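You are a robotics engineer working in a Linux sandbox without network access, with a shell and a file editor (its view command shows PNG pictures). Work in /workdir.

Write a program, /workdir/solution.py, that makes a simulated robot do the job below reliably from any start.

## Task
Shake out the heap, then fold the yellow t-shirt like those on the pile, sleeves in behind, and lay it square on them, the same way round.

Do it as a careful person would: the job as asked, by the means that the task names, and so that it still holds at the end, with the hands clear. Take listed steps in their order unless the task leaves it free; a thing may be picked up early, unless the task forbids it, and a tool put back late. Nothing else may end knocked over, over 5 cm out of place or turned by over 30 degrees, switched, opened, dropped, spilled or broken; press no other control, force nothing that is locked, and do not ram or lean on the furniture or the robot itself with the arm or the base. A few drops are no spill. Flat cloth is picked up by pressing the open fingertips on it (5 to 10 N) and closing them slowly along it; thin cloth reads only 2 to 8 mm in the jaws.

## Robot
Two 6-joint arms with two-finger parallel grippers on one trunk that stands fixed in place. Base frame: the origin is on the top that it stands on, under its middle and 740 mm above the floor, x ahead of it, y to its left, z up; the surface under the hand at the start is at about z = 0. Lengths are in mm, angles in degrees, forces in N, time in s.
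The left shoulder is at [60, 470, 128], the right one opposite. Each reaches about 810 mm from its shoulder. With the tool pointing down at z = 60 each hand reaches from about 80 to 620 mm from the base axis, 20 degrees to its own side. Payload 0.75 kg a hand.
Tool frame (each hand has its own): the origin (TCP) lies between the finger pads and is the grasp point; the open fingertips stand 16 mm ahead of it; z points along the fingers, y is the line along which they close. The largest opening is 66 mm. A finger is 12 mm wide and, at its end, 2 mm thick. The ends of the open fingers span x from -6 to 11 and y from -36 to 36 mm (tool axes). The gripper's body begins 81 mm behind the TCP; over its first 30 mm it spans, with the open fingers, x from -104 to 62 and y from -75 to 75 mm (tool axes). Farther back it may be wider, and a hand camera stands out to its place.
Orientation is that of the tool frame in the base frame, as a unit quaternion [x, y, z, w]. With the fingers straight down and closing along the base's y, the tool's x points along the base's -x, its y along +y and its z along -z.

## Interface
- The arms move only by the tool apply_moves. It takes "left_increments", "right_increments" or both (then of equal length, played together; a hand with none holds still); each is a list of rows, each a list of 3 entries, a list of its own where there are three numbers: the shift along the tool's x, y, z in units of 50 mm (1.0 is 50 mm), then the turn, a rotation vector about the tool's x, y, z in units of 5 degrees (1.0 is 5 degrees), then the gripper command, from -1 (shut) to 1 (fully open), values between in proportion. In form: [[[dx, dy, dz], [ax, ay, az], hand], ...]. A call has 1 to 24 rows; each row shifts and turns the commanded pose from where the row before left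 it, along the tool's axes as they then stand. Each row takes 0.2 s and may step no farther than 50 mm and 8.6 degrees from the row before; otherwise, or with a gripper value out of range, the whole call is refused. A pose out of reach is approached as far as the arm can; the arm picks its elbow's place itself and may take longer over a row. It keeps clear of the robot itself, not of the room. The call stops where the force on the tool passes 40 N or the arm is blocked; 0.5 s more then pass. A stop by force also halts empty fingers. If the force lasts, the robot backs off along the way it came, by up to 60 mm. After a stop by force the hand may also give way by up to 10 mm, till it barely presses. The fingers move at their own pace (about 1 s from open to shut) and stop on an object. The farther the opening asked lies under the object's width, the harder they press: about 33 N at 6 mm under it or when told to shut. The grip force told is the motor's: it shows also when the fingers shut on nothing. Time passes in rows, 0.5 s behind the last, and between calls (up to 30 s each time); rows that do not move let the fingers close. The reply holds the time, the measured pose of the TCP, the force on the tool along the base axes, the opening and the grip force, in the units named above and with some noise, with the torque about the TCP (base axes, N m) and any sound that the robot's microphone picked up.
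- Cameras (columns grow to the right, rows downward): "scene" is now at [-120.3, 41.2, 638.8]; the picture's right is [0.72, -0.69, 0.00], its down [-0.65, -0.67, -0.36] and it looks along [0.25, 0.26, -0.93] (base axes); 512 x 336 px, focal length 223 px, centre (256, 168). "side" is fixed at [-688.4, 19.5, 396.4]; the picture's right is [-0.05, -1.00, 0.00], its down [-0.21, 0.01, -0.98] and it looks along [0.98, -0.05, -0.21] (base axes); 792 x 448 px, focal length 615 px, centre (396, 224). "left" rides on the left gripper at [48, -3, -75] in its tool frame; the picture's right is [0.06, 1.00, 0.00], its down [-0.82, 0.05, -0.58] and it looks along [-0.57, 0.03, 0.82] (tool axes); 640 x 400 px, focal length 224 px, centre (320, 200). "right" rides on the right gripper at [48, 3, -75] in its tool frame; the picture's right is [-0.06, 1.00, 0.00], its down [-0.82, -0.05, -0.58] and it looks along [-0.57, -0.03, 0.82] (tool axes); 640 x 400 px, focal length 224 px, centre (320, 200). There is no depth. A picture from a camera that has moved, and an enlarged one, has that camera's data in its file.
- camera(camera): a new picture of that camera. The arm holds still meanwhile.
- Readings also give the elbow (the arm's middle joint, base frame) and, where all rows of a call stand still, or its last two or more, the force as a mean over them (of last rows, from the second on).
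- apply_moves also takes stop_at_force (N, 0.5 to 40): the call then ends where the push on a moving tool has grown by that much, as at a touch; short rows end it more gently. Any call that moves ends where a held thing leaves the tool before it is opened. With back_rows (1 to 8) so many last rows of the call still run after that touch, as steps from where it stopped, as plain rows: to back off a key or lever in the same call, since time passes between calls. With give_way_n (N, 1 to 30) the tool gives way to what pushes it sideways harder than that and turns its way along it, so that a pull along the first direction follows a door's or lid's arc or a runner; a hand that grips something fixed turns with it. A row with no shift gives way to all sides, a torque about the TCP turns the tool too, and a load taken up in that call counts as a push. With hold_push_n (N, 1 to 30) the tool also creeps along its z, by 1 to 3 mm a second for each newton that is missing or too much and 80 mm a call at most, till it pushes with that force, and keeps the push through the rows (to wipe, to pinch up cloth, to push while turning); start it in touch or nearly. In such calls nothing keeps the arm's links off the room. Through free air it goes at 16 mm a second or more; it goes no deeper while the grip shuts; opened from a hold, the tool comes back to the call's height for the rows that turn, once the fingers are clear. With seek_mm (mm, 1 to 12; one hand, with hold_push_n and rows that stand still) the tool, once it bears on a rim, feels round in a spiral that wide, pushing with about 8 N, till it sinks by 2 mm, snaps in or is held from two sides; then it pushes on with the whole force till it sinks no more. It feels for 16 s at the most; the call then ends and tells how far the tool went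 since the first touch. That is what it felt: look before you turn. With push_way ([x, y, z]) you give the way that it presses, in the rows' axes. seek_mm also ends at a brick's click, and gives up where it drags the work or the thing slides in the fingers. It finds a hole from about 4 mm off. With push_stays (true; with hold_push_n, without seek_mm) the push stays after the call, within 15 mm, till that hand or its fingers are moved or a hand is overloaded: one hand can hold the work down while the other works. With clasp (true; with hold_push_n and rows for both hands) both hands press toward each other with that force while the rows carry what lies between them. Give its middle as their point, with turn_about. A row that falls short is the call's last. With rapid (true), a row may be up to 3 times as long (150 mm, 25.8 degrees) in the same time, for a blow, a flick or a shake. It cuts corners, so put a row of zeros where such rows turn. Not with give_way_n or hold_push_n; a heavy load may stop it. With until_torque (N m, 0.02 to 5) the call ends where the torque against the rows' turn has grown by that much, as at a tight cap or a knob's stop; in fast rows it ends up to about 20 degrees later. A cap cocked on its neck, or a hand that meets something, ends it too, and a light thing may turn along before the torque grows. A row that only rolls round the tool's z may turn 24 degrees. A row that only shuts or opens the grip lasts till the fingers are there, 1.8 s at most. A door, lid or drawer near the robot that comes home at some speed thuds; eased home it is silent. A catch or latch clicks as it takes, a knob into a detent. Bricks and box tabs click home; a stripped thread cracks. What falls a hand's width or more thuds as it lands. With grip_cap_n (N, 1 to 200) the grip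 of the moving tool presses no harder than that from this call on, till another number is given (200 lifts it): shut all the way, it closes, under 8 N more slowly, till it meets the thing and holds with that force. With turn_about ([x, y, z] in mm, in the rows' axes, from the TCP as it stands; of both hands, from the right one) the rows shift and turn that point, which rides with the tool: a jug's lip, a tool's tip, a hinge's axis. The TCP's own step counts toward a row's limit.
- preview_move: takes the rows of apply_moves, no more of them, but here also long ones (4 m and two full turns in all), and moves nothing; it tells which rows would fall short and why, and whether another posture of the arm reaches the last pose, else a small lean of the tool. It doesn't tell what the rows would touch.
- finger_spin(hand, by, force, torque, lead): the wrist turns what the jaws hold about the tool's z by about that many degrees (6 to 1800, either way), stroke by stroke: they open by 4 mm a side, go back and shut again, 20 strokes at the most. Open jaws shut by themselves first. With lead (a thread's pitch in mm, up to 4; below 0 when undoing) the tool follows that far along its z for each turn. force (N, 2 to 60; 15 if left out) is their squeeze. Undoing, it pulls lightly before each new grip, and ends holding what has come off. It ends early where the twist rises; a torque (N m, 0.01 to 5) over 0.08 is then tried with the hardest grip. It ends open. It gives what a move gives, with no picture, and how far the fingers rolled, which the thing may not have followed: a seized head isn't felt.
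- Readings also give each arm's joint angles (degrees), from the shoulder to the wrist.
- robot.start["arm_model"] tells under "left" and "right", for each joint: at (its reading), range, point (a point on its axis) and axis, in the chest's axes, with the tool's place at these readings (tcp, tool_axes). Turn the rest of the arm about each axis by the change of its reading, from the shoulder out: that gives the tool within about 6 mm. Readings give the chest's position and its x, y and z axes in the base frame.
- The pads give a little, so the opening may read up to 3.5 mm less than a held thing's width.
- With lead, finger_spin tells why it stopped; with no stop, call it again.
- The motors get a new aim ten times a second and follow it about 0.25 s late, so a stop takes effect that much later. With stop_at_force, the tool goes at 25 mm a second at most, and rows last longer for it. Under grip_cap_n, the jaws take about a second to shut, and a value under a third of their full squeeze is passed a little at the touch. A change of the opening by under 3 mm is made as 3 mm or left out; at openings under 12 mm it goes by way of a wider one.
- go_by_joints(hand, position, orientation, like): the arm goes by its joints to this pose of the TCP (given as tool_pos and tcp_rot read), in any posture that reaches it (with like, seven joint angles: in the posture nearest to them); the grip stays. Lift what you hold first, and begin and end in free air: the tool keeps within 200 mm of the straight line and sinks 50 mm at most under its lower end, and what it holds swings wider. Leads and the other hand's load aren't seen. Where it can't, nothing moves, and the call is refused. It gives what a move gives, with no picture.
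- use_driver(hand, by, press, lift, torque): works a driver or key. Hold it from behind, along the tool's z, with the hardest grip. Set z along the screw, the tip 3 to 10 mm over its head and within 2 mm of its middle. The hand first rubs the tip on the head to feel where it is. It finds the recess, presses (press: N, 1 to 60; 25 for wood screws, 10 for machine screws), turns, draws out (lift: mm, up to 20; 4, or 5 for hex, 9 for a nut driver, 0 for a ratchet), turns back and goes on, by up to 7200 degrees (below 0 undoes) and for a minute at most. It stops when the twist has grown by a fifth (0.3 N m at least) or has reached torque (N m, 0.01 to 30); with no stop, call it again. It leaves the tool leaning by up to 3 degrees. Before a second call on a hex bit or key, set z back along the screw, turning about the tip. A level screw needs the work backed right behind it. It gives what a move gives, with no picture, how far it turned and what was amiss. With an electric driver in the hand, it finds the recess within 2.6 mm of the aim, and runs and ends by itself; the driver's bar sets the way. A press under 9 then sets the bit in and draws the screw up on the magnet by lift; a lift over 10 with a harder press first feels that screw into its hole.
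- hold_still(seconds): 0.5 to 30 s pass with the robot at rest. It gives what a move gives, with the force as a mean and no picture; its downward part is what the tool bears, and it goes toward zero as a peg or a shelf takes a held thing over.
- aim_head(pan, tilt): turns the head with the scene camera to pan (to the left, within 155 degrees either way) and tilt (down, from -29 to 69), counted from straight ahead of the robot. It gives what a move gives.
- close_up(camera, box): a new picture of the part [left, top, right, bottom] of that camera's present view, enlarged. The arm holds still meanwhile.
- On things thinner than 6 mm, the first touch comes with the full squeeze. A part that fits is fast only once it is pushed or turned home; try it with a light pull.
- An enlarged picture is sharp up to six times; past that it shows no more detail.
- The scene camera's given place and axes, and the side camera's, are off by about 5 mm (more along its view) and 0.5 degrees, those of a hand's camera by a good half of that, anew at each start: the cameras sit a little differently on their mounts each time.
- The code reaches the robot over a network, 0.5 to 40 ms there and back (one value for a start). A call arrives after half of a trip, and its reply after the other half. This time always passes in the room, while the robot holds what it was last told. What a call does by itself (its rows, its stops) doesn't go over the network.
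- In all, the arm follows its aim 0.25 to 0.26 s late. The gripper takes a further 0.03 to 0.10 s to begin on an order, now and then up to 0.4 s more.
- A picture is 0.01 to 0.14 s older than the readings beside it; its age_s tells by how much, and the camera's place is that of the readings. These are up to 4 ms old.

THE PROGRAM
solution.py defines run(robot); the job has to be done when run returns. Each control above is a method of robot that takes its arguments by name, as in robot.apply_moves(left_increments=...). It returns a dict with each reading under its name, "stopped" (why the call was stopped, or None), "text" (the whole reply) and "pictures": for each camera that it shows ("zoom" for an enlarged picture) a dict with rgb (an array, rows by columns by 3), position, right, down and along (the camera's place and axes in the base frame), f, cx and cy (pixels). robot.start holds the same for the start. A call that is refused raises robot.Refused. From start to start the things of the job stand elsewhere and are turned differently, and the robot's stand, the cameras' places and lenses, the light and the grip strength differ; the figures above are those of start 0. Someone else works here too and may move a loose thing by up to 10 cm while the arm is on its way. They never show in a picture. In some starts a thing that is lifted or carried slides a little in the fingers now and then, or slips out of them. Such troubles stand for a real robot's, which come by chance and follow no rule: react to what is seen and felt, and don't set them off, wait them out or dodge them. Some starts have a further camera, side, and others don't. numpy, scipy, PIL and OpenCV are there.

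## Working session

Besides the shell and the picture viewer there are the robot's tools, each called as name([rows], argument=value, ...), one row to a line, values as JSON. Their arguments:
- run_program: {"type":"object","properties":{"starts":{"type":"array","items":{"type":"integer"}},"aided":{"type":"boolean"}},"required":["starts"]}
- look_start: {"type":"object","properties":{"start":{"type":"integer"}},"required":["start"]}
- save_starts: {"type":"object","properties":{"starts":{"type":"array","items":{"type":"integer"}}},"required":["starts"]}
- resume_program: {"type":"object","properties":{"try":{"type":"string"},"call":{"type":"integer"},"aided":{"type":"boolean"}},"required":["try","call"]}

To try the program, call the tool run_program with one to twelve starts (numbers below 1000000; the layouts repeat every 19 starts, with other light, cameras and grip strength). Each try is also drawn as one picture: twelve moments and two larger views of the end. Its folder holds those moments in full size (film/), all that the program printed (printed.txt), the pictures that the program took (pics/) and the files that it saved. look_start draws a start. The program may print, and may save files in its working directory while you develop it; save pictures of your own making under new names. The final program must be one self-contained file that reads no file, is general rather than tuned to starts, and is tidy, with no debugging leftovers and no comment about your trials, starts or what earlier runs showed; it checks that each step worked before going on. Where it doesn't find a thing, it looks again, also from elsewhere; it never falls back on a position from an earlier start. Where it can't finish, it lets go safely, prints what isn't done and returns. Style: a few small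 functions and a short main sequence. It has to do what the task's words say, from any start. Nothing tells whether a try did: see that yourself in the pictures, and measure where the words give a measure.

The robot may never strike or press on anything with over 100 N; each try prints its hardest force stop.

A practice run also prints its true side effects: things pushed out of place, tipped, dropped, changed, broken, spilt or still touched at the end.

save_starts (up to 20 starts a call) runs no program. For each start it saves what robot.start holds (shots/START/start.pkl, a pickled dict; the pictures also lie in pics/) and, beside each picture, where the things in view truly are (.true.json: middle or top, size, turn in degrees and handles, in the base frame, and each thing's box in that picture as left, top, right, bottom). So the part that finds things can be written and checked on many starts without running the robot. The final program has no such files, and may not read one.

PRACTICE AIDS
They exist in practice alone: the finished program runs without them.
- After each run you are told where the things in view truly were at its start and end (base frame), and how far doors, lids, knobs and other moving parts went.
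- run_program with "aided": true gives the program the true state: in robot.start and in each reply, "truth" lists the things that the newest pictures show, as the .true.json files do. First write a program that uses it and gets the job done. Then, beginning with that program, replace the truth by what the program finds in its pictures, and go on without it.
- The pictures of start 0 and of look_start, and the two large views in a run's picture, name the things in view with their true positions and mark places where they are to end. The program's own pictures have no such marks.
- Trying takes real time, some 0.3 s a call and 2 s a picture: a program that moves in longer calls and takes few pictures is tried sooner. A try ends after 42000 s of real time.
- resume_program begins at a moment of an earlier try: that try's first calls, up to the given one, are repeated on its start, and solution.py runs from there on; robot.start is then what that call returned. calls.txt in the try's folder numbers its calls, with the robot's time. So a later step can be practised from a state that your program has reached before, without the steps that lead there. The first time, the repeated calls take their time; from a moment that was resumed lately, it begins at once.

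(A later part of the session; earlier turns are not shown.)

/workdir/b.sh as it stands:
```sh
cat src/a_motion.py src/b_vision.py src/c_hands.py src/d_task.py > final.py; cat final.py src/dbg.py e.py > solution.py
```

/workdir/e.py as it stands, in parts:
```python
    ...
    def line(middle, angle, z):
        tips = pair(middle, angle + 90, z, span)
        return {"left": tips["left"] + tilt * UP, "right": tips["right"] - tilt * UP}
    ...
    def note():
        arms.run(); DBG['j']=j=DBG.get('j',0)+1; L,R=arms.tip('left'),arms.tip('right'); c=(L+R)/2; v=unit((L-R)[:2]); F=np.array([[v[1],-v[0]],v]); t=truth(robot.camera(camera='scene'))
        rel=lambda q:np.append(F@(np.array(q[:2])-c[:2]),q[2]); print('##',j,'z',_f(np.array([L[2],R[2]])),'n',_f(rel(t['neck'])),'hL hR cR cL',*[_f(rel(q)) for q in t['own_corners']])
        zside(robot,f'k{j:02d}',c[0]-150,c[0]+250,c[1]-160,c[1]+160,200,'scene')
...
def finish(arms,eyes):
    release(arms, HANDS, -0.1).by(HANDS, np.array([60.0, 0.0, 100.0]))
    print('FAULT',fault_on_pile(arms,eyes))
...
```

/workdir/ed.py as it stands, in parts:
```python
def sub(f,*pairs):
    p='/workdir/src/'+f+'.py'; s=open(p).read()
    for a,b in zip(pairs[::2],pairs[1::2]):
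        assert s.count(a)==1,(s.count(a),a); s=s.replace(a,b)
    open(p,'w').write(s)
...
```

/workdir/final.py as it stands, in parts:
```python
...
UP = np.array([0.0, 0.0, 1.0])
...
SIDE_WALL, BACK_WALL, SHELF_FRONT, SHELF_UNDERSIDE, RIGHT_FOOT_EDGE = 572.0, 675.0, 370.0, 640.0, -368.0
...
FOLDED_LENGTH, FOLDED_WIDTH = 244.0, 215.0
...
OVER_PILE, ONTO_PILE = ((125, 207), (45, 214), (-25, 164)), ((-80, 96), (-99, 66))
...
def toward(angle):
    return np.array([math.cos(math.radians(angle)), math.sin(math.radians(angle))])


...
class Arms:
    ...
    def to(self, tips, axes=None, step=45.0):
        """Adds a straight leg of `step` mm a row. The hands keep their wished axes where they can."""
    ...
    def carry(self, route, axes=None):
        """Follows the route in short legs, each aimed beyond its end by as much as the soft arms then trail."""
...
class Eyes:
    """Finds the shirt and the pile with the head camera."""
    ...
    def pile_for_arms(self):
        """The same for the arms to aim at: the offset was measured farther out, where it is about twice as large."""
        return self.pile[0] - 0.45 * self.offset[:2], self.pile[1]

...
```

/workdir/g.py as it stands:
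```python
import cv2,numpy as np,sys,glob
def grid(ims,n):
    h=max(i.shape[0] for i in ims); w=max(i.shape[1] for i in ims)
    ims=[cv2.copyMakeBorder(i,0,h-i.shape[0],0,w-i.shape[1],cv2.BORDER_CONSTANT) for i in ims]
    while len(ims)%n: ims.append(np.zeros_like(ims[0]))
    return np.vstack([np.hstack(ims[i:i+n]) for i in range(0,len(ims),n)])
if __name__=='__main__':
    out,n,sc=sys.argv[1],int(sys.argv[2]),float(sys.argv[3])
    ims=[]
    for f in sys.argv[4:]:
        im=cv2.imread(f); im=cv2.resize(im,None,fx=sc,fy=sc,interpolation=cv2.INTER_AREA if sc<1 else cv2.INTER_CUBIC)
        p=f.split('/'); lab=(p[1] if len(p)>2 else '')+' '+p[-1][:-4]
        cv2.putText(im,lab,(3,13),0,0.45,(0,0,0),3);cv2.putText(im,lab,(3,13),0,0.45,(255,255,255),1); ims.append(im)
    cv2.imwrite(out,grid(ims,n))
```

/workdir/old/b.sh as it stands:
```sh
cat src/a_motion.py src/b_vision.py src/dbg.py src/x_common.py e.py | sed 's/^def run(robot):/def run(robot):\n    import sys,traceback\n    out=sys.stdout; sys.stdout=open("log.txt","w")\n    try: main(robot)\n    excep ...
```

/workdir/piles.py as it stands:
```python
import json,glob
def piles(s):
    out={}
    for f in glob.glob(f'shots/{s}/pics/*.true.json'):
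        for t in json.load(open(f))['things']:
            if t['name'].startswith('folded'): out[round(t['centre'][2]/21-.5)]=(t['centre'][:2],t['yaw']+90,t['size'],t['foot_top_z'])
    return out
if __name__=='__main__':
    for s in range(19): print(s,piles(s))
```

View /workdir/v/a.png

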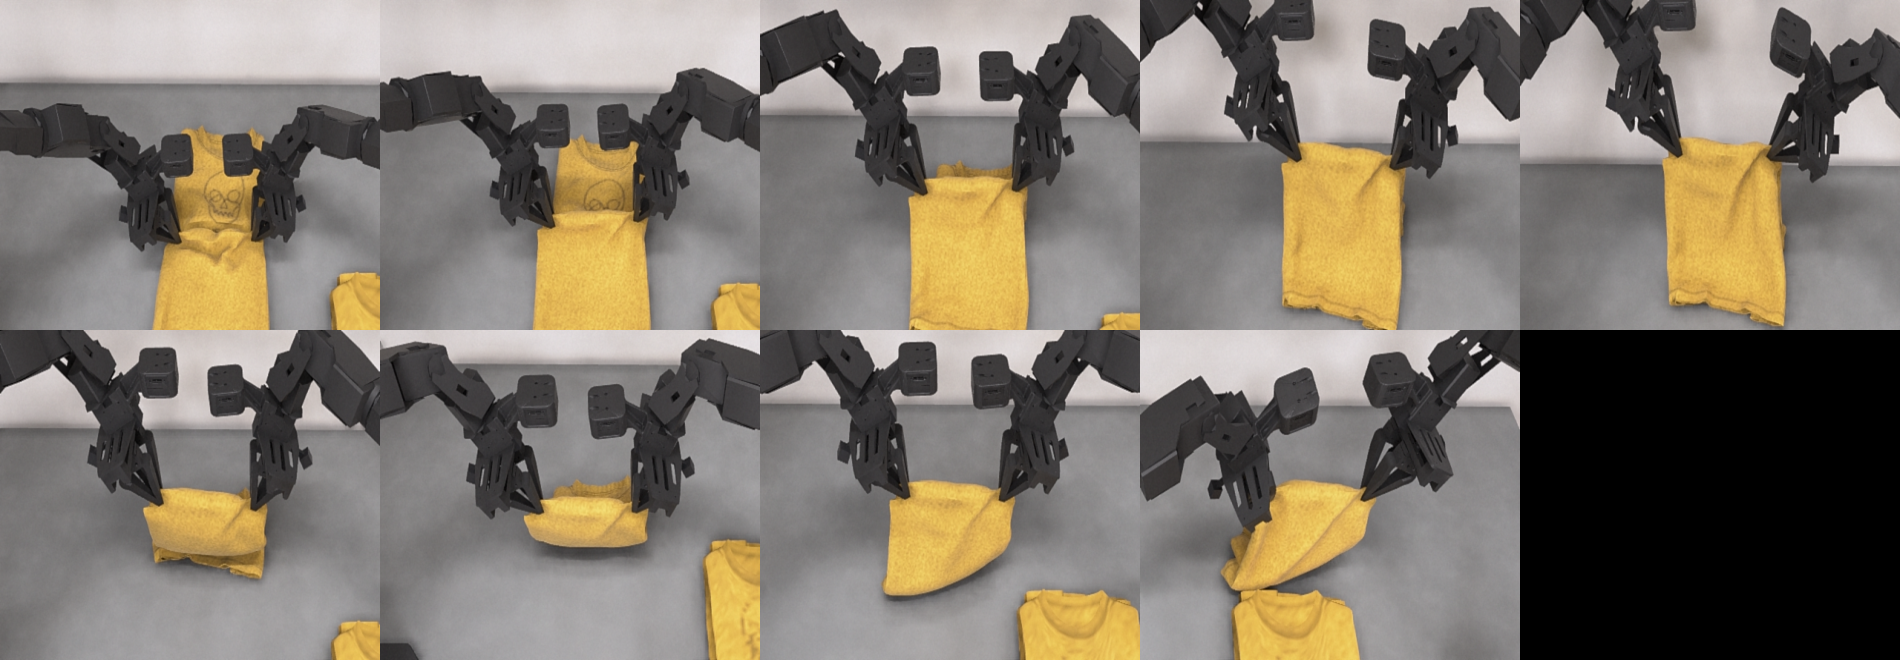

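```bash
cd /workdir; ls runs | tail -3; grep -E "pinch|w=" runs/041_start148/log.txt | cut -c1-200 | head -8
```

```text
040_start163
040_start169
041_start148
       t=116.6 real=873 | l (348,442,214) e(-1,2,-1) ln=0 F(7,-1,2) w=66.0 g=0 | r (330,-402,184) e(0,-1,0) ln=0 F(1,0,-4) w=66.0 g=0
  pinch [ {l:[(385,167) (0.04,-1.00)] r:[(387,37) (-0.04,1.00)]} 1.00] {'least_lean': 25, 'level': 4.0}
       t=121.8 real=885 | l (386,168,8) e(0,0,3) ln=25 F(-1,1,11) w=65.7 g=0 | r (387,39,13) e(0,2,8) ln=30 F(0,-1,11) w=65.7 g=0
       t=123.7 real=903 | l (387,167,7) e(1,0,4) ln=25 F(-3,2,8) w=6.9 g=21 | r (390,38,11) e(3,1,7) ln=30 F(4,2,14) w=5.7 g=17
       t=124.9 real=917 | l (402,173,46) e(-6,1,-23) ln=23 F(0,-1,-5) w=6.9 g=21 | r (409,34,53) e(-4,-2,-20) ln=27 F(-7,-7,-2) w=5.1 g=33
       t=125.9 real=930 | l (448,174,111) e(-5,0,-7) ln=24 F(-10,4,-1) w=6.9 g=20 | r (458,35,109) e(0,-3,-12) ln=30 F(-12,-12,-4) w=5.1 g=32
       t=127.1 real=947 | l (499,176,161) e(-4,0,-8) ln=24 F(-11,5,-4) w=6.9 g=21 | r (507,39,148) e(-1,-1,-25) ln=38 F(-6,-6,-2) w=5.1 g=32
       t=128.2 real=962 | l (546,176,162) e(-2,-1,-8) ln=24 F(-15,6,-4) w=6.9 g=20 | r (553,43,163) e(0,0,-11) ln=52 F(3,3,2) w=5.1 g=32
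```

```bash
cd /workdir; cat > v.py <<'E'
def variant(arms,line,here,pile,angle,way,clear,note,strip,aside,eyes):
    def low(tips,d): return {'left':tips['left'],'right':tips['right']-d*UP}
    for shift, z in ((25, 72), (120, 172), (165, 172), (-100, 160)):
        arms.to(here(shift,z), step=35)
    arms.to(low(line(pile + 170 * way + 220 * toward(90 + min(angle, 0)), (strip.angle + angle) / 2, H),DROP), step=35)
    arms.to(low(line(pile + 170 * way + aside + OVER * toward(angle - 90), angle, H-4),DROP), step=35); note()
    if OVER>30: arms.carry([line(pile + 165 * way + aside, angle, 165)], clear); note()
    for shift,z in ROUTE:
        arms.carry([line(pile + shift * way + aside, angle, z)], clear); note()
    arms.carry([line(pile + shift * way, angle, z) for shift, z in ONTO_PILE]); finish(arms,eyes)
H,DROP,OVER,ROUTE=172,0,15,OVER_PILE
MID=((125,188),(45,197),(-25,164))
E
sed -i "s/^        zside(robot,f'k{j:02d}'.*$//" e2.py
cat > r2.sh <<'E'
d=$(ls -d runs/0*_start* | tail -1); r=$(basename $d | cut -c1-3); grep -E '^##|FAULT|Error|!!' $d/log.txt | cut -c1-130; python3 ev.py $r | sed 's/.*moved/moved/'; cp v/a.png v/e$r.png
E
cat > set.sh <<'E'
cat e2.py v.py > e.py; echo "$1" >> e.py; sh b.sh; python3 -c "import solution"
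E
sh set.sh "pass"
```

```text
(no output)
```

resume_program(try="040_start148", call=85, aided=true)

```text
start 148: the program ran to its end; ended at 147 s after 43 calls; force stops 0; side effects: none; picture: runs/042_start148/film.png
truly, at the start (base frame, mm): yellow t-shirt middle [121.0, 148.0, 36.0], its own corners (two of the hem, then the upper outer ends) [[194.0, 144.0, 3.0], [109.0, 127.0, 20.0], [105.0, 249.0, 1.0], [175.0, 71.0, 1.0]], the middle of its top edge [29.0, 196.0, 3.0], 17% lying open; folded yellow t-shirt middle [201.0, -215.0, 31.0], turned -91.0 degrees; folded yellow t-shirt middle [210.0, -213.0, 10.0], turned -94.0 degrees
truly, at the end (base frame, mm): yellow t-shirt middle [191.0, -227.0, 51.0], its own corners (two of the hem, then the upper outer ends) [[290.0, -146.0, 50.0], [309.0, -326.0, 38.0], [260.0, -205.0, 54.0], [243.0, -258.0, 48.0]], the middle of its top edge [314.0, -241.0, 43.0], 31% lying open; folded yellow t-shirt middle [201.0, -215.0, 31.0], turned -91.0 degrees; folded yellow t-shirt middle [210.0, -213.0, 10.0], turned -94.0 degrees
```

```bash
cd /workdir; sh r2.sh; sh set.sh "ROUTE=MID"
```

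```text
## 1 z (154,159) n (104,18,2) hL hR cR cL (34,78,2) (23,10,1.00) (-8,67,44) (22,-40,34)
## 2 z (202,206) n (71,-39,2) hL hR cR cL (30,53,2) (44,-106,2) (21,2,36) (6,-54,54)
## 3 z (209,216) n (93,-39,17) hL hR cR cL (91,56,34) (63,-116,7) (64,0.45,59) (44,-51,68)
## 4 z (166,166) n (154,-34,29) hL hR cR cL (142,59,46) (138,-107,17) (107,5,53) (84,-46,49)
FAULT the shirt stands out beyond the pile's edges
moved (array([0., 0.]), 0.0) NR,FR,FL,NL [-107. -109.] [  91. -131.] [ 76. 115.] [-111.  100.] neck [113. -24.] 43.0 hem [88. 71.] [ 110. -109.] top 78.0 ctr [-10. -12.]
```

resume_program(try="040_start148", call=85, aided=true)

```text
start 148: the program ran to its end; ended at 146 s after 43 calls; force stops 0; side effects: none; picture: runs/043_start148/film.png
truly, at the start (base frame, mm): yellow t-shirt middle [121.0, 148.0, 36.0], its own corners (two of the hem, then the upper outer ends) [[194.0, 144.0, 3.0], [109.0, 127.0, 20.0], [105.0, 249.0, 1.0], [175.0, 71.0, 1.0]], the middle of its top edge [29.0, 196.0, 3.0], 17% lying open; folded yellow t-shirt middle [201.0, -215.0, 31.0], turned -91.0 degrees; folded yellow t-shirt middle [210.0, -213.0, 10.0], turned -94.0 degrees
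truly, at the end (base frame, mm): yellow t-shirt middle [191.0, -218.0, 53.0], its own corners (two of the hem, then the upper outer ends) [[291.0, -151.0, 50.0], [309.0, -269.0, 46.0], [228.0, -154.0, 55.0], [216.0, -266.0, 52.0]], the middle of its top edge [320.0, -229.0, 41.0], 29% lying open; folded yellow t-shirt middle [198.0, -212.0, 31.0], turned -93.0 degrees; folded yellow t-shirt middle [210.0, -213.0, 10.0], turned -94.0 degrees
```

```bash
cd /workdir; sh r2.sh; sh set.sh "ROUTE=MID;OVER=50"
```

```text
## 1 z (154,159) n (98,36,2) hL hR cR cL (31,79,2) (72,-2,2) (-8,75,43) (19,-37,33)
## 2 z (174,190) n (101,-41,2) hL hR cR cL (62,33,2) (71,-69,5) (23,50,49) (15,-67,58)
## 3 z (196,200) n (108,-29,2) hL hR cR cL (98,49,22) (95,-66,6) (56,53,72) (48,-58,83)
## 4 z (163,167) n (164,-17,25) hL hR cR cL (144,58,48) (158,-55,34) (83,57,59) (75,-55,69)
FAULT None
moved (array([-3.,  3.]), -2.0) NR,FR,FL,NL [-105. -104.] [ 113. -102.] [108.  89.] [-121.   95.] neck [119. -12.] 41.0 hem [89. 66.] [109. -52.] top 76.0 ctr [-10.  -3.]
```

resume_program(try="040_start148", call=85, aided=true)

```text
start 148: the program ran to its end; ended at 148 s after 46 calls; force stops 0; side effects: none; picture: runs/044_start148/film.png
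truly, at the start (base frame, mm): yellow t-shirt middle [121.0, 148.0, 36.0], its own corners (two of the hem, then the upper outer ends) [[194.0, 144.0, 3.0], [109.0, 127.0, 20.0], [105.0, 249.0, 1.0], [175.0, 71.0, 1.0]], the middle of its top edge [29.0, 196.0, 3.0], 17% lying open; folded yellow t-shirt middle [201.0, -215.0, 31.0], turned -91.0 degrees; folded yellow t-shirt middle [210.0, -213.0, 10.0], turned -94.0 degrees
truly, at the end (base frame, mm): yellow t-shirt middle [191.0, -217.0, 53.0], its own corners (two of the hem, then the upper outer ends) [[288.0, -144.0, 52.0], [310.0, -259.0, 47.0], [234.0, -160.0, 54.0], [233.0, -251.0, 50.0]], the middle of its top edge [317.0, -229.0, 43.0], 30% lying open; folded yellow t-shirt middle [201.0, -215.0, 31.0], turned -91.0 degrees; folded yellow t-shirt middle [210.0, -213.0, 10.0], turned -94.0 degrees
```

```bash
cd /workdir; sh r2.sh; sh set.sh "ROUTE=MID;OVER=50;DROP=30"
```

```text
## 1 z (154,160) n (100,28,2) hL hR cR cL (33,80,5) (71,-4,3) (-4,74,43) (9,-30,19)
## 2 z (151,166) n (102,-25,2) hL hR cR cL (40,36,4) (75,-60,4) (2,42,38) (11,-63,27)
## 3 z (181,191) n (91,-41,2) hL hR cR cL (57,41,3) (61,-68,4) (22,40,45) (5,-53,44)
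## 4 z (201,200) n (106,-29,4) hL hR cR cL (99,57,25) (98,-59,6) (62,47,71) (54,-44,68)
## 5 z (163,167) n (163,-20,33) hL hR cR cL (140,63,50) (159,-49,42) (87,50,56) (84,-41,55)
FAULT the shirt stands out beyond the pile's edges
moved (array([0., 0.]), 0.0) NR,FR,FL,NL [-101. -107.] [ 110. -103.] [ 67. 127.] [-126.   85.] neck [116. -12.] 43.0 hem [86. 73.] [110. -42.] top 77.0 ctr [-10.  -2.]
```

resume_program(try="040_start148", call=85, aided=true)

```text
start 148: the program ran to its end; ended at 150 s after 46 calls; force stops 0; side effects: none; picture: runs/045_start148/film.png
truly, at the start (base frame, mm): yellow t-shirt middle [121.0, 148.0, 36.0], its own corners (two of the hem, then the upper outer ends) [[194.0, 144.0, 3.0], [109.0, 127.0, 20.0], [105.0, 249.0, 1.0], [175.0, 71.0, 1.0]], the middle of its top edge [29.0, 196.0, 3.0], 17% lying open; folded yellow t-shirt middle [201.0, -215.0, 31.0], turned -91.0 degrees; folded yellow t-shirt middle [210.0, -213.0, 10.0], turned -94.0 degrees
truly, at the end (base frame, mm): yellow t-shirt middle [194.0, -218.0, 53.0], its own corners (two of the hem, then the upper outer ends) [[292.0, -136.0, 48.0], [321.0, -276.0, 45.0], [239.0, -170.0, 53.0], [250.0, -222.0, 46.0]], the middle of its top edge [318.0, -233.0, 43.0], 30% lying open; folded yellow t-shirt middle [201.0, -215.0, 31.0], turned -92.0 degrees; folded yellow t-shirt middle [210.0, -213.0, 10.0], turned -94.0 degrees
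```

```bash
cd /workdir; sh r2.sh; python3 g.py v/a.png 4 1 v/e04[2-5].png
```

```text
## 1 z (152,131) n (103,54,2) hL hR cR cL (31,116,4) (52,29,1.00) (-4,84,48) (12,24,5)
## 2 z (135,166) n (102,-12,2) hL hR cR cL (36,58,4) (58,-31,1.00) (-7,38,30) (11,-34,8)
## 3 z (187,191) n (91,-39,2) hL hR cR cL (61,59,4) (70,-68,4) (25,38,49) (6,-22,29)
## 4 z (196,199) n (106,-34,4) hL hR cR cL (100,65,19) (103,-76,3) (64,37,65) (60,-17,52)
## 5 z (163,167) n (167,-21,24) hL hR cR cL (150,73,44) (166,-61,19) (99,44,58) (104,-10,47)
FAULT the shirt stands out beyond the pile's edges
moved (array([0., 0.]), -1.0) NR,FR,FL,NL [-109. -100.] [ 106. -115.] [ 79. 119.] [-123.   84.] neck [117. -16.] 43.0 hem [90. 81.] [121. -59.] top 78.0 ctr [-7. -3.]
```

```bash
cd /workdir
python3 - <<'E'
from final import *
from piles import piles
for l in range(19):
    p=piles(l).get(1)
    if not p: print(l,None); continue
    c,a=np.array(p[0]),p[1]
    k=c-122*toward(a)-107.5*toward(a+90); f=c+122*toward(a)-107.5*toward(a+90)
    print(l,c,a,'NR',k.round(),'FR',f.round())
E
grep -l . runs/*_start{17,36,55,74,93,112,131,150,169}/printed.txt 2>/dev/null | tr '\n' ' '; python3 ev.py 026,029,030,031,032,033,034,035,036,038,039 2>/dev/null | awk '($2%19)==17'
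```

```text
0 [  76. -247.] -5.0 NR [ -55. -343.] FR [ 188. -365.]
1 [  97. -203.] 17.0 NR [  12. -341.] FR [ 245. -270.]
2 [ 236. -209.] -13.0 NR [  93. -286.] FR [ 331. -341.]
3 [ 105. -199.] -11.0 NR [ -35. -281.] FR [ 204. -328.]
4 [ 161. -214.] -14.0 NR [  17. -289.] FR [ 253. -348.]
5 [ 178. -237.] 7.0 NR [  70. -359.] FR [ 312. -329.]
6 [ 124. -218.] -11.0 NR [ -16. -300.] FR [ 223. -347.]
7 [ 134. -231.] -26.0 NR [ -23. -274.] FR [ 197. -381.]
8 [ 179. -234.] 11.0 NR [  80. -363.] FR [ 319. -316.]
9 [ 183. -229.] -5.0 NR [  52. -325.] FR [ 295. -347.]
10 [ 191. -227.] 1.0 NR [  71. -337.] FR [ 315. -332.]
11 None
12 [  99. -213.] 16.0 NR [  11. -350.] FR [ 246. -283.]
13 [  78. -207.] -2.0 NR [ -48. -310.] FR [ 196. -319.]
14 [ 208. -207.] 0.0 NR [  86. -314.] FR [ 330. -314.]
15 [ 201. -215.] -1.0 NR [  77. -320.] FR [ 321. -325.]
16 [ 135. -215.] -7.0 NR [   1. -307.] FR [ 243. -337.]
17 [ 188. -246.] 28.0 NR [ 131. -398.] FR [ 346. -284.]
18 [ 248. -218.] -10.0 NR [ 109. -303.] FR [ 349. -345.]
runs/005_start17/printed.txt runs/018_start17/printed.txt runs/019_start17/printed.txt runs/022_start17/printed.txt runs/027_start74/printed.txt runs/033_start93/printed.txt runs/035_start112/printed.txt runs/036_start112/printed.txt runs/038_start131/printed.txt runs/039_start150/printed.txt runs/040_start169/printed.txt 026 36 seen [-6. -1.] moved (array([-1.,  0.]), 0.0) NR,FR,FL,NL [-104. -111.] [ 90. -90.] [81. 91.] [-127.   85.] neck [109.   5.] 43.0 hem [72. 43.] [80. -4.] top 83.0 ctr [-22.   5.]
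026 36 seen [-6. -1.] moved (array([-6., -1.]), -1.0) NR,FR,FL,NL [-112. -100.] [  90. -102.] [104.  77.] [-127.   94.] neck [119.   1.] 44.0 hem [77. 44.] [ 82. -15.] top 90.0 ctr [-19.   3.]
```

```bash
cd /workdir; python3 - <<'E'
from ed import sub
sub('a_motion','OVER_PILE, ONTO_PILE = ((125, 207), (45, 214), (-25, 164)), ((-80, 96), (-99, 66))','OVER_PILE, ONTO_PILE = ((125, 188), (45, 197), (-25, 164)), ((-79, 96), (-97, 66))',
 '''# How far the folded shirt may differ from the pile; while there is ample time to fold it anew, it may stand out less.
TOLERANCE, CLOSE_TOLERANCE, AMPLE_TIME = 25.0, 15.0, 650.0''','''# How far the folded shirt may differ from the pile; while there is ample time to fold it anew, it may stand out less.
TOLERANCE, CLOSE_TOLERANCE, AMPLE_TIME = 25.0, 15.0, 450.0''')
sub('b_vision','''        """Notes the middle and heading for the folded shirt: the pile's, a little aside if it lies at the right arm's foot."""''','''        """Notes the pile's middle and heading, if it shows."""''',
'''                middle, angle = found
                corner = middle - FOLDED_LENGTH / 2 * toward(angle) - FOLDED_WIDTH / 2 * toward(angle + 90)
                self.pile = middle + np.clip(RIGHT_FOOT_EDGE - corner[1], 0, 22) * toward(angle + 42), angle
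''','''                self.pile = found
''',
'''        """The same for the arms to aim at: the offset was measured farther out, where it is about twice as large."""
        return self.pile[0] - 0.45 * self.offset[:2], self.pile[1]
''','''        """The middle and heading for the arms to aim at, the near end a little aside if it would touch the right arm's foot."""
        middle, angle = self.pile
        corner = middle - FOLDED_LENGTH / 2 * toward(angle) - FOLDED_WIDTH / 2 * toward(angle + 90)
        aside = np.clip(RIGHT_FOOT_EDGE - corner[1], 0, 22)
        # The offset was measured farther out, where it is about twice as large.
        return middle - 0.45 * self.offset[:2] + 0.6 * aside * toward(angle + 65), angle - 0.2 * aside
''')
sub('d_task','fold = (strip.near + strip.far) / 2 - 7','fold = (strip.near + strip.far) / 2 - 4',
'''    if beyond > (CLOSE_TOLERANCE if arms.reply["time"] < AMPLE_TIME else TOLERANCE):''','''    if beyond > np.interp(arms.reply["time"], (AMPLE_TIME, 2 * AMPLE_TIME), (CLOSE_TOLERANCE, TOLERANCE)):''')
E
echo "DBG['limit']=335" > e.py; sh b.sh; python3 -c "import solution"; cat ed.py | head -20; sed -n 1,30p mock2.py
```

```text
def sub(f,*pairs):
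    p='/workdir/src/'+f+'.py'; s=open(p).read()
    for a,b in zip(pairs[::2],pairs[1::2]):
        assert s.count(a)==1,(s.count(a),a); s=s.replace(a,b)
    open(p,'w').write(s)
def func(f,name,new,indent=''):
    """replace a whole def"""
    import re
    p='/workdir/src/'+f+'.py'; s=open(p).read()
    i=s.index(f'\n{indent}def {name}(')+1
    m=re.search(r'\n\n+(?= {0,%d}\S)'%len(indent),s[i:])
    j=i+m.start() if m else len(s.rstrip('\n'))
    open(p,'w').write(s[:i]+new.strip('\n')+s[j:] if new else s[:i]+s[j:].lstrip('\n'))
"""kinematic dry run of the whole solution.py with drawn plans: python3 mock2.py pile_start"""
import sys,os,numpy as np,cv2
import mock
from piles import piles
S=mock.S; c,a=piles(int(sys.argv[1]))[1][:2]; c=np.array(c)
R=mock.Robot(['/workdir/runs/007_start1/pics/004_scene.png']); pic=mock.load('runs/007_start1/pics/004_scene.png')
R.camera=lambda camera: dict(R.r,pictures={camera:pic})
for h in S.HANDS: R.r[h+'_wrist_force']=[0,0,8]
seen={}
def px(P): return np.int32((S.GRID[0,0]-np.array(P,float))[:,::-1]/2)
def fake(tiles,z):
    st=S.DBG['stage']; k=seen[st]=seen.get(st,0)+1
    im=np.full((*S.GRID.shape[:2],3),150,np.uint8); Y=(245,195,80)
    def old(f):
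        o=cv2.imread('/workdir/runs/'+f)[...,::-1].copy(); m=S.blobs(S.yellow(o))[0]; im[m]=o[m]; return m
    u,v=S.toward(a),S.toward(a+90); cam=pic['position']
    cv2.fillPoly(im,[px([cam[:2]+(c+i*123*u+j*110*v-cam[:2])*1.046 for i,j in((1,1),(1,-1),(-1,-1),(-1,1))])],Y)
    if st in('calibrate','pick_up'): cv2.fillPoly(im,[px([(40,90),(40,250),(210,250),(210,90)])],Y)
    if st=='take_by_ends': cv2.fillPoly(im,[px([(540,400),(400,200),(340,210) if k==1 else (160,60),(380,340)])],Y)
    if st=='next_hold': old('011_start1/lay0.png')
    if st=='lay_face_up':
        m=old('011_start1/lay1.png')
        if k==1: im[m]=Y
    if st=='turn_over': cv2.fillPoly(im,[px([(145,-5),(495,-5),(480,260),(160,260)])],Y)
    if st.startswith('fold'): cv2.fillPoly(im,[px([(150,10),(636,10),(636,213),(150,218)])],Y)
    return im
S.from_above=fake
os.makedirs('/tmp/mk',exist_ok=True); os.chdir('/tmp/mk'); S.run(R)
```

```bash
cd /workdir; python3 -c "
from final import *
class E: pile=(np.array([188.,-246]),28.); offset=np.zeros(3)
print(Eyes.pile_for_arms(E))"
```

```text
(array([ 187.30916538, -232.81809014]), np.float64(23.6))
```

run_program(starts=[171,172,173,174,175,176,178,180,181,183,184,188], aided=true)

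```text
start 171: the program ran to its end; ended at 336 s after 293 calls; force stops 0; side effects: class tee is still touched; picture: runs/046_start171/film.png
truly, at the start (base frame, mm): yellow t-shirt middle [129.0, 162.0, 36.0], its own corners (two of the hem, then the upper outer ends) [[56.0, 166.0, 3.0], [141.0, 183.0, 20.0], [145.0, 61.0, 1.0], [75.0, 239.0, 1.0]], the middle of its top edge [221.0, 114.0, 3.0], 17% lying open; folded yellow t-shirt middle [76.0, -247.0, 31.0], turned -95.0 degrees; folded yellow t-shirt middle [85.0, -249.0, 10.0], turned -97.0 degrees
truly, at the end (base frame, mm): yellow t-shirt middle [558.0, 92.0, 11.0], its own corners (two of the hem, then the upper outer ends) [[421.0, 219.0, 8.0], [598.0, 366.0, 6.0], [396.0, 98.0, 5.0], [511.0, -96.0, 7.0]], the middle of its top edge [571.0, -84.0, 2.0], 53% lying open; folded yellow t-shirt middle [73.0, -246.0, 31.0], turned -95.0 degrees; folded yellow t-shirt middle [85.0, -248.0, 10.0], turned -97.0 degrees
G['limit']: raise TimeUp()
                                        ^^^^^^^^^^^^^^
<run_path>.TimeUp

start 172: the program ran to its end; ended at 336 s after 291 calls; force stops 1, the hardest at 44 N; side effects: class tee is still touched; picture: runs/046_start172/film.png
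truly, at the start (base frame, mm): yellow t-shirt middle [79.0, 212.0, 36.0], its own corners (two of the hem, then the upper outer ends) [[6.0, 216.0, 3.0], [91.0, 233.0, 20.0], [95.0, 111.0, 1.0], [25.0, 289.0, 1.0]], the middle of its top edge [171.0, 164.0, 3.0], 17% lying open; folded yellow t-shirt middle [97.0, -203.0, 31.0], turned -73.0 degrees; folded yellow t-shirt middle [106.0, -190.0, 10.0], turned -76.0 degrees
truly, at the end (base frame, mm): yellow t-shirt middle [572.0, 69.0, 11.0], its own corners (two of the hem, then the upper outer ends) [[411.0, 217.0, 2.0], [610.0, 344.0, 2.0], [447.0, 56.0, 3.0], [549.0, -139.0, 4.0]], the middle of its top edge [607.0, -97.0, 14.0], 51% lying open; folded yellow t-shirt middle [106.0, -190.0, 10.0], turned -76.0 degrees; folded yellow t-shirt middle [59.0, -208.0, 31.0], turned -77.0 degrees
G['limit']: raise TimeUp()
                                        ^^^^^^^^^^^^^^
<run_path>.TimeUp

start 173: the program ran to its end; ended at 337 s after 225 calls; force stops 0; side effects: class tee is still touched; picture: runs/046_start173/film.png
truly, at the start (base frame, mm): yellow t-shirt middle [129.0, 162.0, 36.0], its own corners (two of the hem, then the upper outer ends) [[56.0, 166.0, 3.0], [141.0, 183.0, 20.0], [145.0, 61.0, 1.0], [75.0, 239.0, 1.0]], the middle of its top edge [221.0, 114.0, 3.0], 17% lying open; folded yellow t-shirt middle [236.0, -209.0, 31.0], turned -103.0 degrees; folded yellow t-shirt middle [246.0, -212.0, 10.0], turned -105.0 degrees
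truly, at the end (base frame, mm): yellow t-shirt middle [523.0, 133.0, 7.0], its own corners (two of the hem, then the upper outer ends) [[642.0, 425.0, 2.0], [426.0, 166.0, 2.0], [631.0, -135.0, 21.0], [296.0, 252.0, 2.0]], the middle of its top edge [411.0, -10.0, 2.0], 67% lying open; folded yellow t-shirt middle [246.0, -212.0, 10.0], turned -105.0 degrees; folded yellow t-shirt middle [236.0, -209.0, 31.0], turned -103.0 degrees
G['limit']: raise TimeUp()
                                        ^^^^^^^^^^^^^^
<run_path>.TimeUp

start 174: the program ran to its end; ended at 177 s after 178 calls; force stops 0; side effects: none; picture: runs/046_start174/film.png
truly, at the start (base frame, mm): yellow t-shirt middle [129.0, 162.0, 36.0], its own corners (two of the hem, then the upper outer ends) [[56.0, 166.0, 3.0], [141.0, 183.0, 20.0], [145.0, 61.0, 1.0], [75.0, 239.0, 1.0]], the middle of its top edge [221.0, 114.0, 3.0], 17% lying open; folded yellow t-shirt middle [105.0, -199.0, 31.0], turned -101.0 degrees; folded yellow t-shirt middle [114.0, -203.0, 10.0], turned -103.0 degrees
truly, at the end (base frame, mm): yellow t-shirt middle [95.0, -191.0, 54.0], its own corners (two of the hem, then the upper outer ends) [[221.0, -137.0, 54.0], [189.0, -284.0, 52.0], [159.0, -176.0, 51.0], [141.0, -245.0, 52.0]], the middle of its top edge [214.0, -212.0, 46.0], 29% lying open; folded yellow t-shirt middle [105.0, -199.0, 31.0], turned -101.0 degrees; folded yellow t-shirt middle [114.0, -203.0, 10.0], turned -103.0 degrees

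start 175: the program ran to its end; ended at 336 s after 302 calls; force stops 0; side effects: none; picture: runs/046_start175/film.png
truly, at the start (base frame, mm): yellow t-shirt middle [121.0, 148.0, 36.0], its own corners (two of the hem, then the upper outer ends) [[194.0, 144.0, 3.0], [109.0, 127.0, 20.0], [105.0, 249.0, 1.0], [175.0, 71.0, 1.0]], the middle of its top edge [29.0, 196.0, 3.0], 17% lying open; folded yellow t-shirt middle [161.0, -214.0, 31.0], turned -104.0 degrees; folded yellow t-shirt middle [171.0, -216.0, 10.0], turned -107.0 degrees
truly, at the end (base frame, mm): yellow t-shirt middle [372.0, 180.0, 16.0], its own corners (two of the hem, then the upper outer ends) [[366.0, 148.0, 2.0], [251.0, 280.0, 27.0], [618.0, 146.0, 22.0], [197.0, 152.0, 8.0]], the middle of its top edge [429.0, 80.0, 5.0], 35% lying open; folded yellow t-shirt middle [161.0, -214.0, 31.0], turned -104.0 degrees; folded yellow t-shirt middle [171.0, -216.0, 10.0], turned -107.0 degrees; dome layer middle [243.0, 219.0, -304.0], turned -90.0 degrees; eye layer middle [277.0, 101.0, -303.0], turned -90.0 degrees; crown layer middle [358.0, 219.0, -297.0], turned -90.0 degrees; skull board middle [365.0, 160.0, -316.0], turned -90.0 degrees; brown card box right front ear middle [266.0, 340.0, -318.0], turned to -0.0 degrees (shut 90.0, open 0.0); brown card box right side middle [368.0, 340.0, -318.0], turned to 0.0 degrees (shut 90.0, open 0.0); skull plinth middle [367.0, -35.0, -308.0], turned -90.0 degrees; brown card box inner wall middle [215.0, 455.0, -318.0], turned to 0.0 degrees (shut 90.0, open 0.0); brown card box wall top middle [241.0, 455.0, -318.0], turned to -0.0 degrees (shut 90.0, open 0.0)
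truly, parts that move: brown card box right side turns from 90 (shut) to 0 (open) degrees: 0 at the start, 0 to 0 on the way, 0 at the end; brown card box right front ear turns from 90 (shut) to 0 (open) degrees: -0 at the start, -0 to -0 on the way, -0 at the end; brown card box left side turns from 90 (shut) to 0 (open) degrees: 0 at the start, 0 to 0 on the way, 0 at the end; brown card box front wall turns from 90 (shut) to 0 (open) degrees: -0 at the start, -0 to -0 on the way, -0 at the end; brown card box wall top turns from 90 (shut) to 0 (open) degrees: -0 at the start, -0 to -0 on the way, -0 at the end; brown card box inner wall turns from 90 (shut) to 0 (open) degrees: 0 at the start, 0 to 0 on the way, 0 at the end
G['limit']: raise TimeUp()
                                        ^^^^^^^^^^^^^^
<run_path>.TimeUp

start 176: the program ran to its end; ended at 336 s after 295 calls; force stops 0; side effects: class tee is still touched; picture: runs/046_start176/film.png
truly, at the start (base frame, mm): yellow t-shirt middle [129.0, 162.0, 36.0], its own corners (two of the hem, then the upper outer ends) [[56.0, 166.0, 3.0], [141.0, 183.0, 20.0], [145.0, 61.0, 1.0], [75.0, 239.0, 1.0]], the middle of its top edge [221.0, 114.0, 3.0], 17% lying open; folded yellow t-shirt middle [178.0, -237.0, 31.0], turned -83.0 degrees; folded yellow t-shirt middle [190.0, -228.0, 10.0], turned -86.0 degrees
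truly, at the end (base frame, mm): yellow t-shirt middle [411.0, 114.0, 8.0], its own corners (two of the hem, then the upper outer ends) [[152.0, 164.0, 2.0], [158.0, 73.0, 2.0], [542.0, 187.0, 12.0], [517.0, 41.0, 1.0]], the middle of its top edge [627.0, 118.0, 2.0], 48% lying open; folded yellow t-shirt middle [190.0, -228.0, 10.0], turned -86.0 degrees; folded yellow t-shirt middle [172.0, -234.0, 31.0], turned -82.0 degrees
G['limit']: raise TimeUp()
                                        ^^^^^^^^^^^^^^
<run_path>.TimeUp

start 178: the program ran to its end; ended at 338 s after 300 calls; force stops 0; side effects: class tee is still touched; picture: runs/046_start178/film.png
truly, at the start (base frame, mm): yellow t-shirt middle [121.0, 148.0, 36.0], its own corners (two of the hem, then the upper outer ends) [[194.0, 144.0, 3.0], [109.0, 127.0, 20.0], [105.0, 249.0, 1.0], [175.0, 71.0, 1.0]], the middle of its top edge [29.0, 196.0, 3.0], 17% lying open; folded yellow t-shirt middle [134.0, -231.0, 31.0], turned -116.0 degrees; folded yellow t-shirt middle [144.0, -226.0, 10.0], turned -118.0 degrees
truly, at the end (base frame, mm): yellow t-shirt middle [402.0, 100.0, 7.0], its own corners (two of the hem, then the upper outer ends) [[141.0, 140.0, 2.0], [152.0, 63.0, 2.0], [537.0, 164.0, 7.0], [506.0, 10.0, 1.0]], the middle of its top edge [623.0, 101.0, 2.0], 50% lying open; folded yellow t-shirt middle [144.0, -226.0, 10.0], turned -118.0 degrees; folded yellow t-shirt middle [134.0, -231.0, 31.0], turned -116.0 degrees
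G['limit']: raise TimeUp()
                                        ^^^^^^^^^^^^^^
<run_path>.TimeUp

start 180: the program ran to its end; ended at 338 s after 293 calls; force stops 1, the hardest at 40 N; side effects: class tee is still touched; picture: runs/046_start180/film.png
truly, at the start (base frame, mm): yellow t-shirt middle [121.0, 148.0, 36.0], its own corners (two of the hem, then the upper outer ends) [[194.0, 144.0, 3.0], [109.0, 127.0, 20.0], [105.0, 249.0, 1.0], [175.0, 71.0, 1.0]], the middle of its top edge [29.0, 196.0, 3.0], 17% lying open; folded yellow t-shirt middle [183.0, -229.0, 31.0], turned -95.0 degrees; folded yellow t-shirt middle [192.0, -230.0, 10.0], turned -97.0 degrees
truly, at the end (base frame, mm): yellow t-shirt middle [209.0, 48.0, 326.0], its own corners (two of the hem, then the upper outer ends) [[248.0, 111.0, 385.0], [216.0, 82.0, 449.0], [325.0, 29.0, 92.0], [209.0, 116.0, 318.0]], the middle of its top edge [161.0, 60.0, 214.0], 13% lying open; folded yellow t-shirt middle [183.0, -229.0, 31.0], turned -95.0 degrees; folded yellow t-shirt middle [192.0, -230.0, 10.0], turned -97.0 degrees
G['limit']: raise TimeUp()
                                        ^^^^^^^^^^^^^^
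<run_path>.TimeUp

start 181: the program ran to its end; ended at 177 s after 178 calls; force stops 0; side effects: none; picture: runs/046_start181/film.png
truly, at the start (base frame, mm): yellow t-shirt middle [121.0, 148.0, 36.0], its own corners (two of the hem, then the upper outer ends) [[194.0, 144.0, 3.0], [109.0, 127.0, 20.0], [105.0, 249.0, 1.0], [175.0, 71.0, 1.0]], the middle of its top edge [29.0, 196.0, 3.0], 17% lying open; folded yellow t-shirt middle [191.0, -227.0, 31.0], turned -89.0 degrees; folded yellow t-shirt middle [199.0, -222.0, 10.0], turned -91.0 degrees
truly, at the end (base frame, mm): yellow t-shirt middle [178.0, -221.0, 53.0], its own corners (two of the hem, then the upper outer ends) [[288.0, -165.0, 51.0], [296.0, -259.0, 49.0], [233.0, -176.0, 56.0], [236.0, -266.0, 51.0]], the middle of its top edge [296.0, -232.0, 47.0], 28% lying open; folded yellow t-shirt middle [191.0, -227.0, 31.0], turned -89.0 degrees; folded yellow t-shirt middle [199.0, -222.0, 10.0], turned -91.0 degrees

start 183: the program ran to its end; ended at 135 s after 151 calls; force stops 0; side effects: none; picture: runs/046_start183/film.png
truly, at the start (base frame, mm): yellow t-shirt middle [121.0, 148.0, 36.0], its own corners (two of the hem, then the upper outer ends) [[194.0, 144.0, 3.0], [109.0, 127.0, 20.0], [105.0, 249.0, 1.0], [175.0, 71.0, 1.0]], the middle of its top edge [29.0, 196.0, 3.0], 17% lying open; folded yellow t-shirt middle [99.0, -213.0, 31.0], turned -74.0 degrees; folded yellow t-shirt middle [109.0, -200.0, 10.0], turned -76.0 degrees
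truly, at the end (base frame, mm): yellow t-shirt middle [90.0, -218.0, 53.0], its own corners (two of the hem, then the upper outer ends) [[170.0, -142.0, 50.0], [229.0, -248.0, 49.0], [118.0, -150.0, 55.0], [156.0, -247.0, 49.0]], the middle of its top edge [213.0, -184.0, 43.0], 28% lying open; folded yellow t-shirt middle [99.0, -213.0, 31.0], turned -74.0 degrees; folded yellow t-shirt middle [109.0, -200.0, 10.0], turned -76.0 degrees
truly, parts that move: brown card box right back ear turns from 90 (shut) to 0 (open) degrees: 0 at the start, 0 to 0 on the way, 0 at the end; brown card box right side turns from 90 (shut) to 0 (open) degrees: 0 at the start, 0 to 0 on the way, 0 at the end; brown card box right front ear turns from 90 (shut) to 0 (open) degrees: -0 at the start, -0 to -0 on the way, -0 at the end; brown card box back wall turns from 90 (shut) to 0 (open) degrees: -0 at the start, -0 to -0 on the way, -0 at the end; brown card box left back ear turns from 90 (shut) to 0 (open) degrees: 0 at the start, 0 to 0 on the way, 0 at the end; brown card box left side turns from 90 (shut) to 0 (open) degrees: 0 at the start, 0 to 0 on the way, 0 at the end; brown card box front wall turns from 90 (shut) to 0 (open) degrees: -0 at the start, -0 to -0 on the way, -0 at the end; brown card box wall top turns from 90 (shut) to 0 (open) degrees: -0 at the start, -0 to -0 on the way, -0 at the end

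start 184: the program ran to its end; ended at 336 s after 230 calls; force stops 0; side effects: class tee is still touched; picture: runs/046_start184/film.png
truly, at the start (base frame, mm): yellow t-shirt middle [121.0, 148.0, 36.0], its own corners (two of the hem, then the upper outer ends) [[194.0, 144.0, 3.0], [109.0, 127.0, 20.0], [105.0, 249.0, 1.0], [175.0, 71.0, 1.0]], the middle of its top edge [29.0, 196.0, 3.0], 17% lying open; folded yellow t-shirt middle [78.0, -207.0, 31.0], turned -92.0 degrees
truly, at the end (base frame, mm): yellow t-shirt middle [143.0, 73.0, 300.0], its own corners (two of the hem, then the upper outer ends) [[109.0, -23.0, 178.0], [106.0, 108.0, 23.0], [133.0, 67.0, 118.0], [160.0, 75.0, 530.0]], the middle of its top edge [212.0, 32.0, 390.0], 12% lying open; folded yellow t-shirt middle [78.0, -207.0, 31.0], turned -92.0 degrees; folded yellow t-shirt middle [86.0, -205.0, 10.0], turned -94.0 degrees
G['limit']: raise TimeUp()
                                        ^^^^^^^^^^^^^^
<run_path>.TimeUp

start 188: the program ran to its end; ended at 339 s after 297 calls; force stops 0; side effects: class tee is still touched; picture: runs/046_start188/film.png
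truly, at the start (base frame, mm): yellow t-shirt middle [129.0, 112.0, 36.0], its own corners (two of the hem, then the upper outer ends) [[56.0, 116.0, 3.0], [141.0, 133.0, 20.0], [145.0, 11.0, 1.0], [75.0, 189.0, 1.0]], the middle of its top edge [221.0, 64.0, 3.0], 17% lying open; folded yellow t-shirt middle [188.0, -246.0, 31.0], turned -62.0 degrees; folded yellow t-shirt middle [188.0, -244.0, 10.0], turned -62.0 degrees
truly, at the end (base frame, mm): yellow t-shirt middle [342.0, 188.0, 13.0], its own corners (two of the hem, then the upper outer ends) [[525.0, 397.0, 32.0], [326.0, 209.0, 6.0], [108.0, 89.0, 0.0], [320.0, 270.0, 4.0]], the middle of its top edge [249.0, 31.0, 2.0], 34% lying open; folded yellow t-shirt middle [188.0, -244.0, 10.0], turned -62.0 degrees; folded yellow t-shirt middle [185.0, -249.0, 31.0], turned -65.0 degrees
G['limit']: raise TimeUp()
                                        ^^^^^^^^^^^^^^
<run_path>.TimeUp
```

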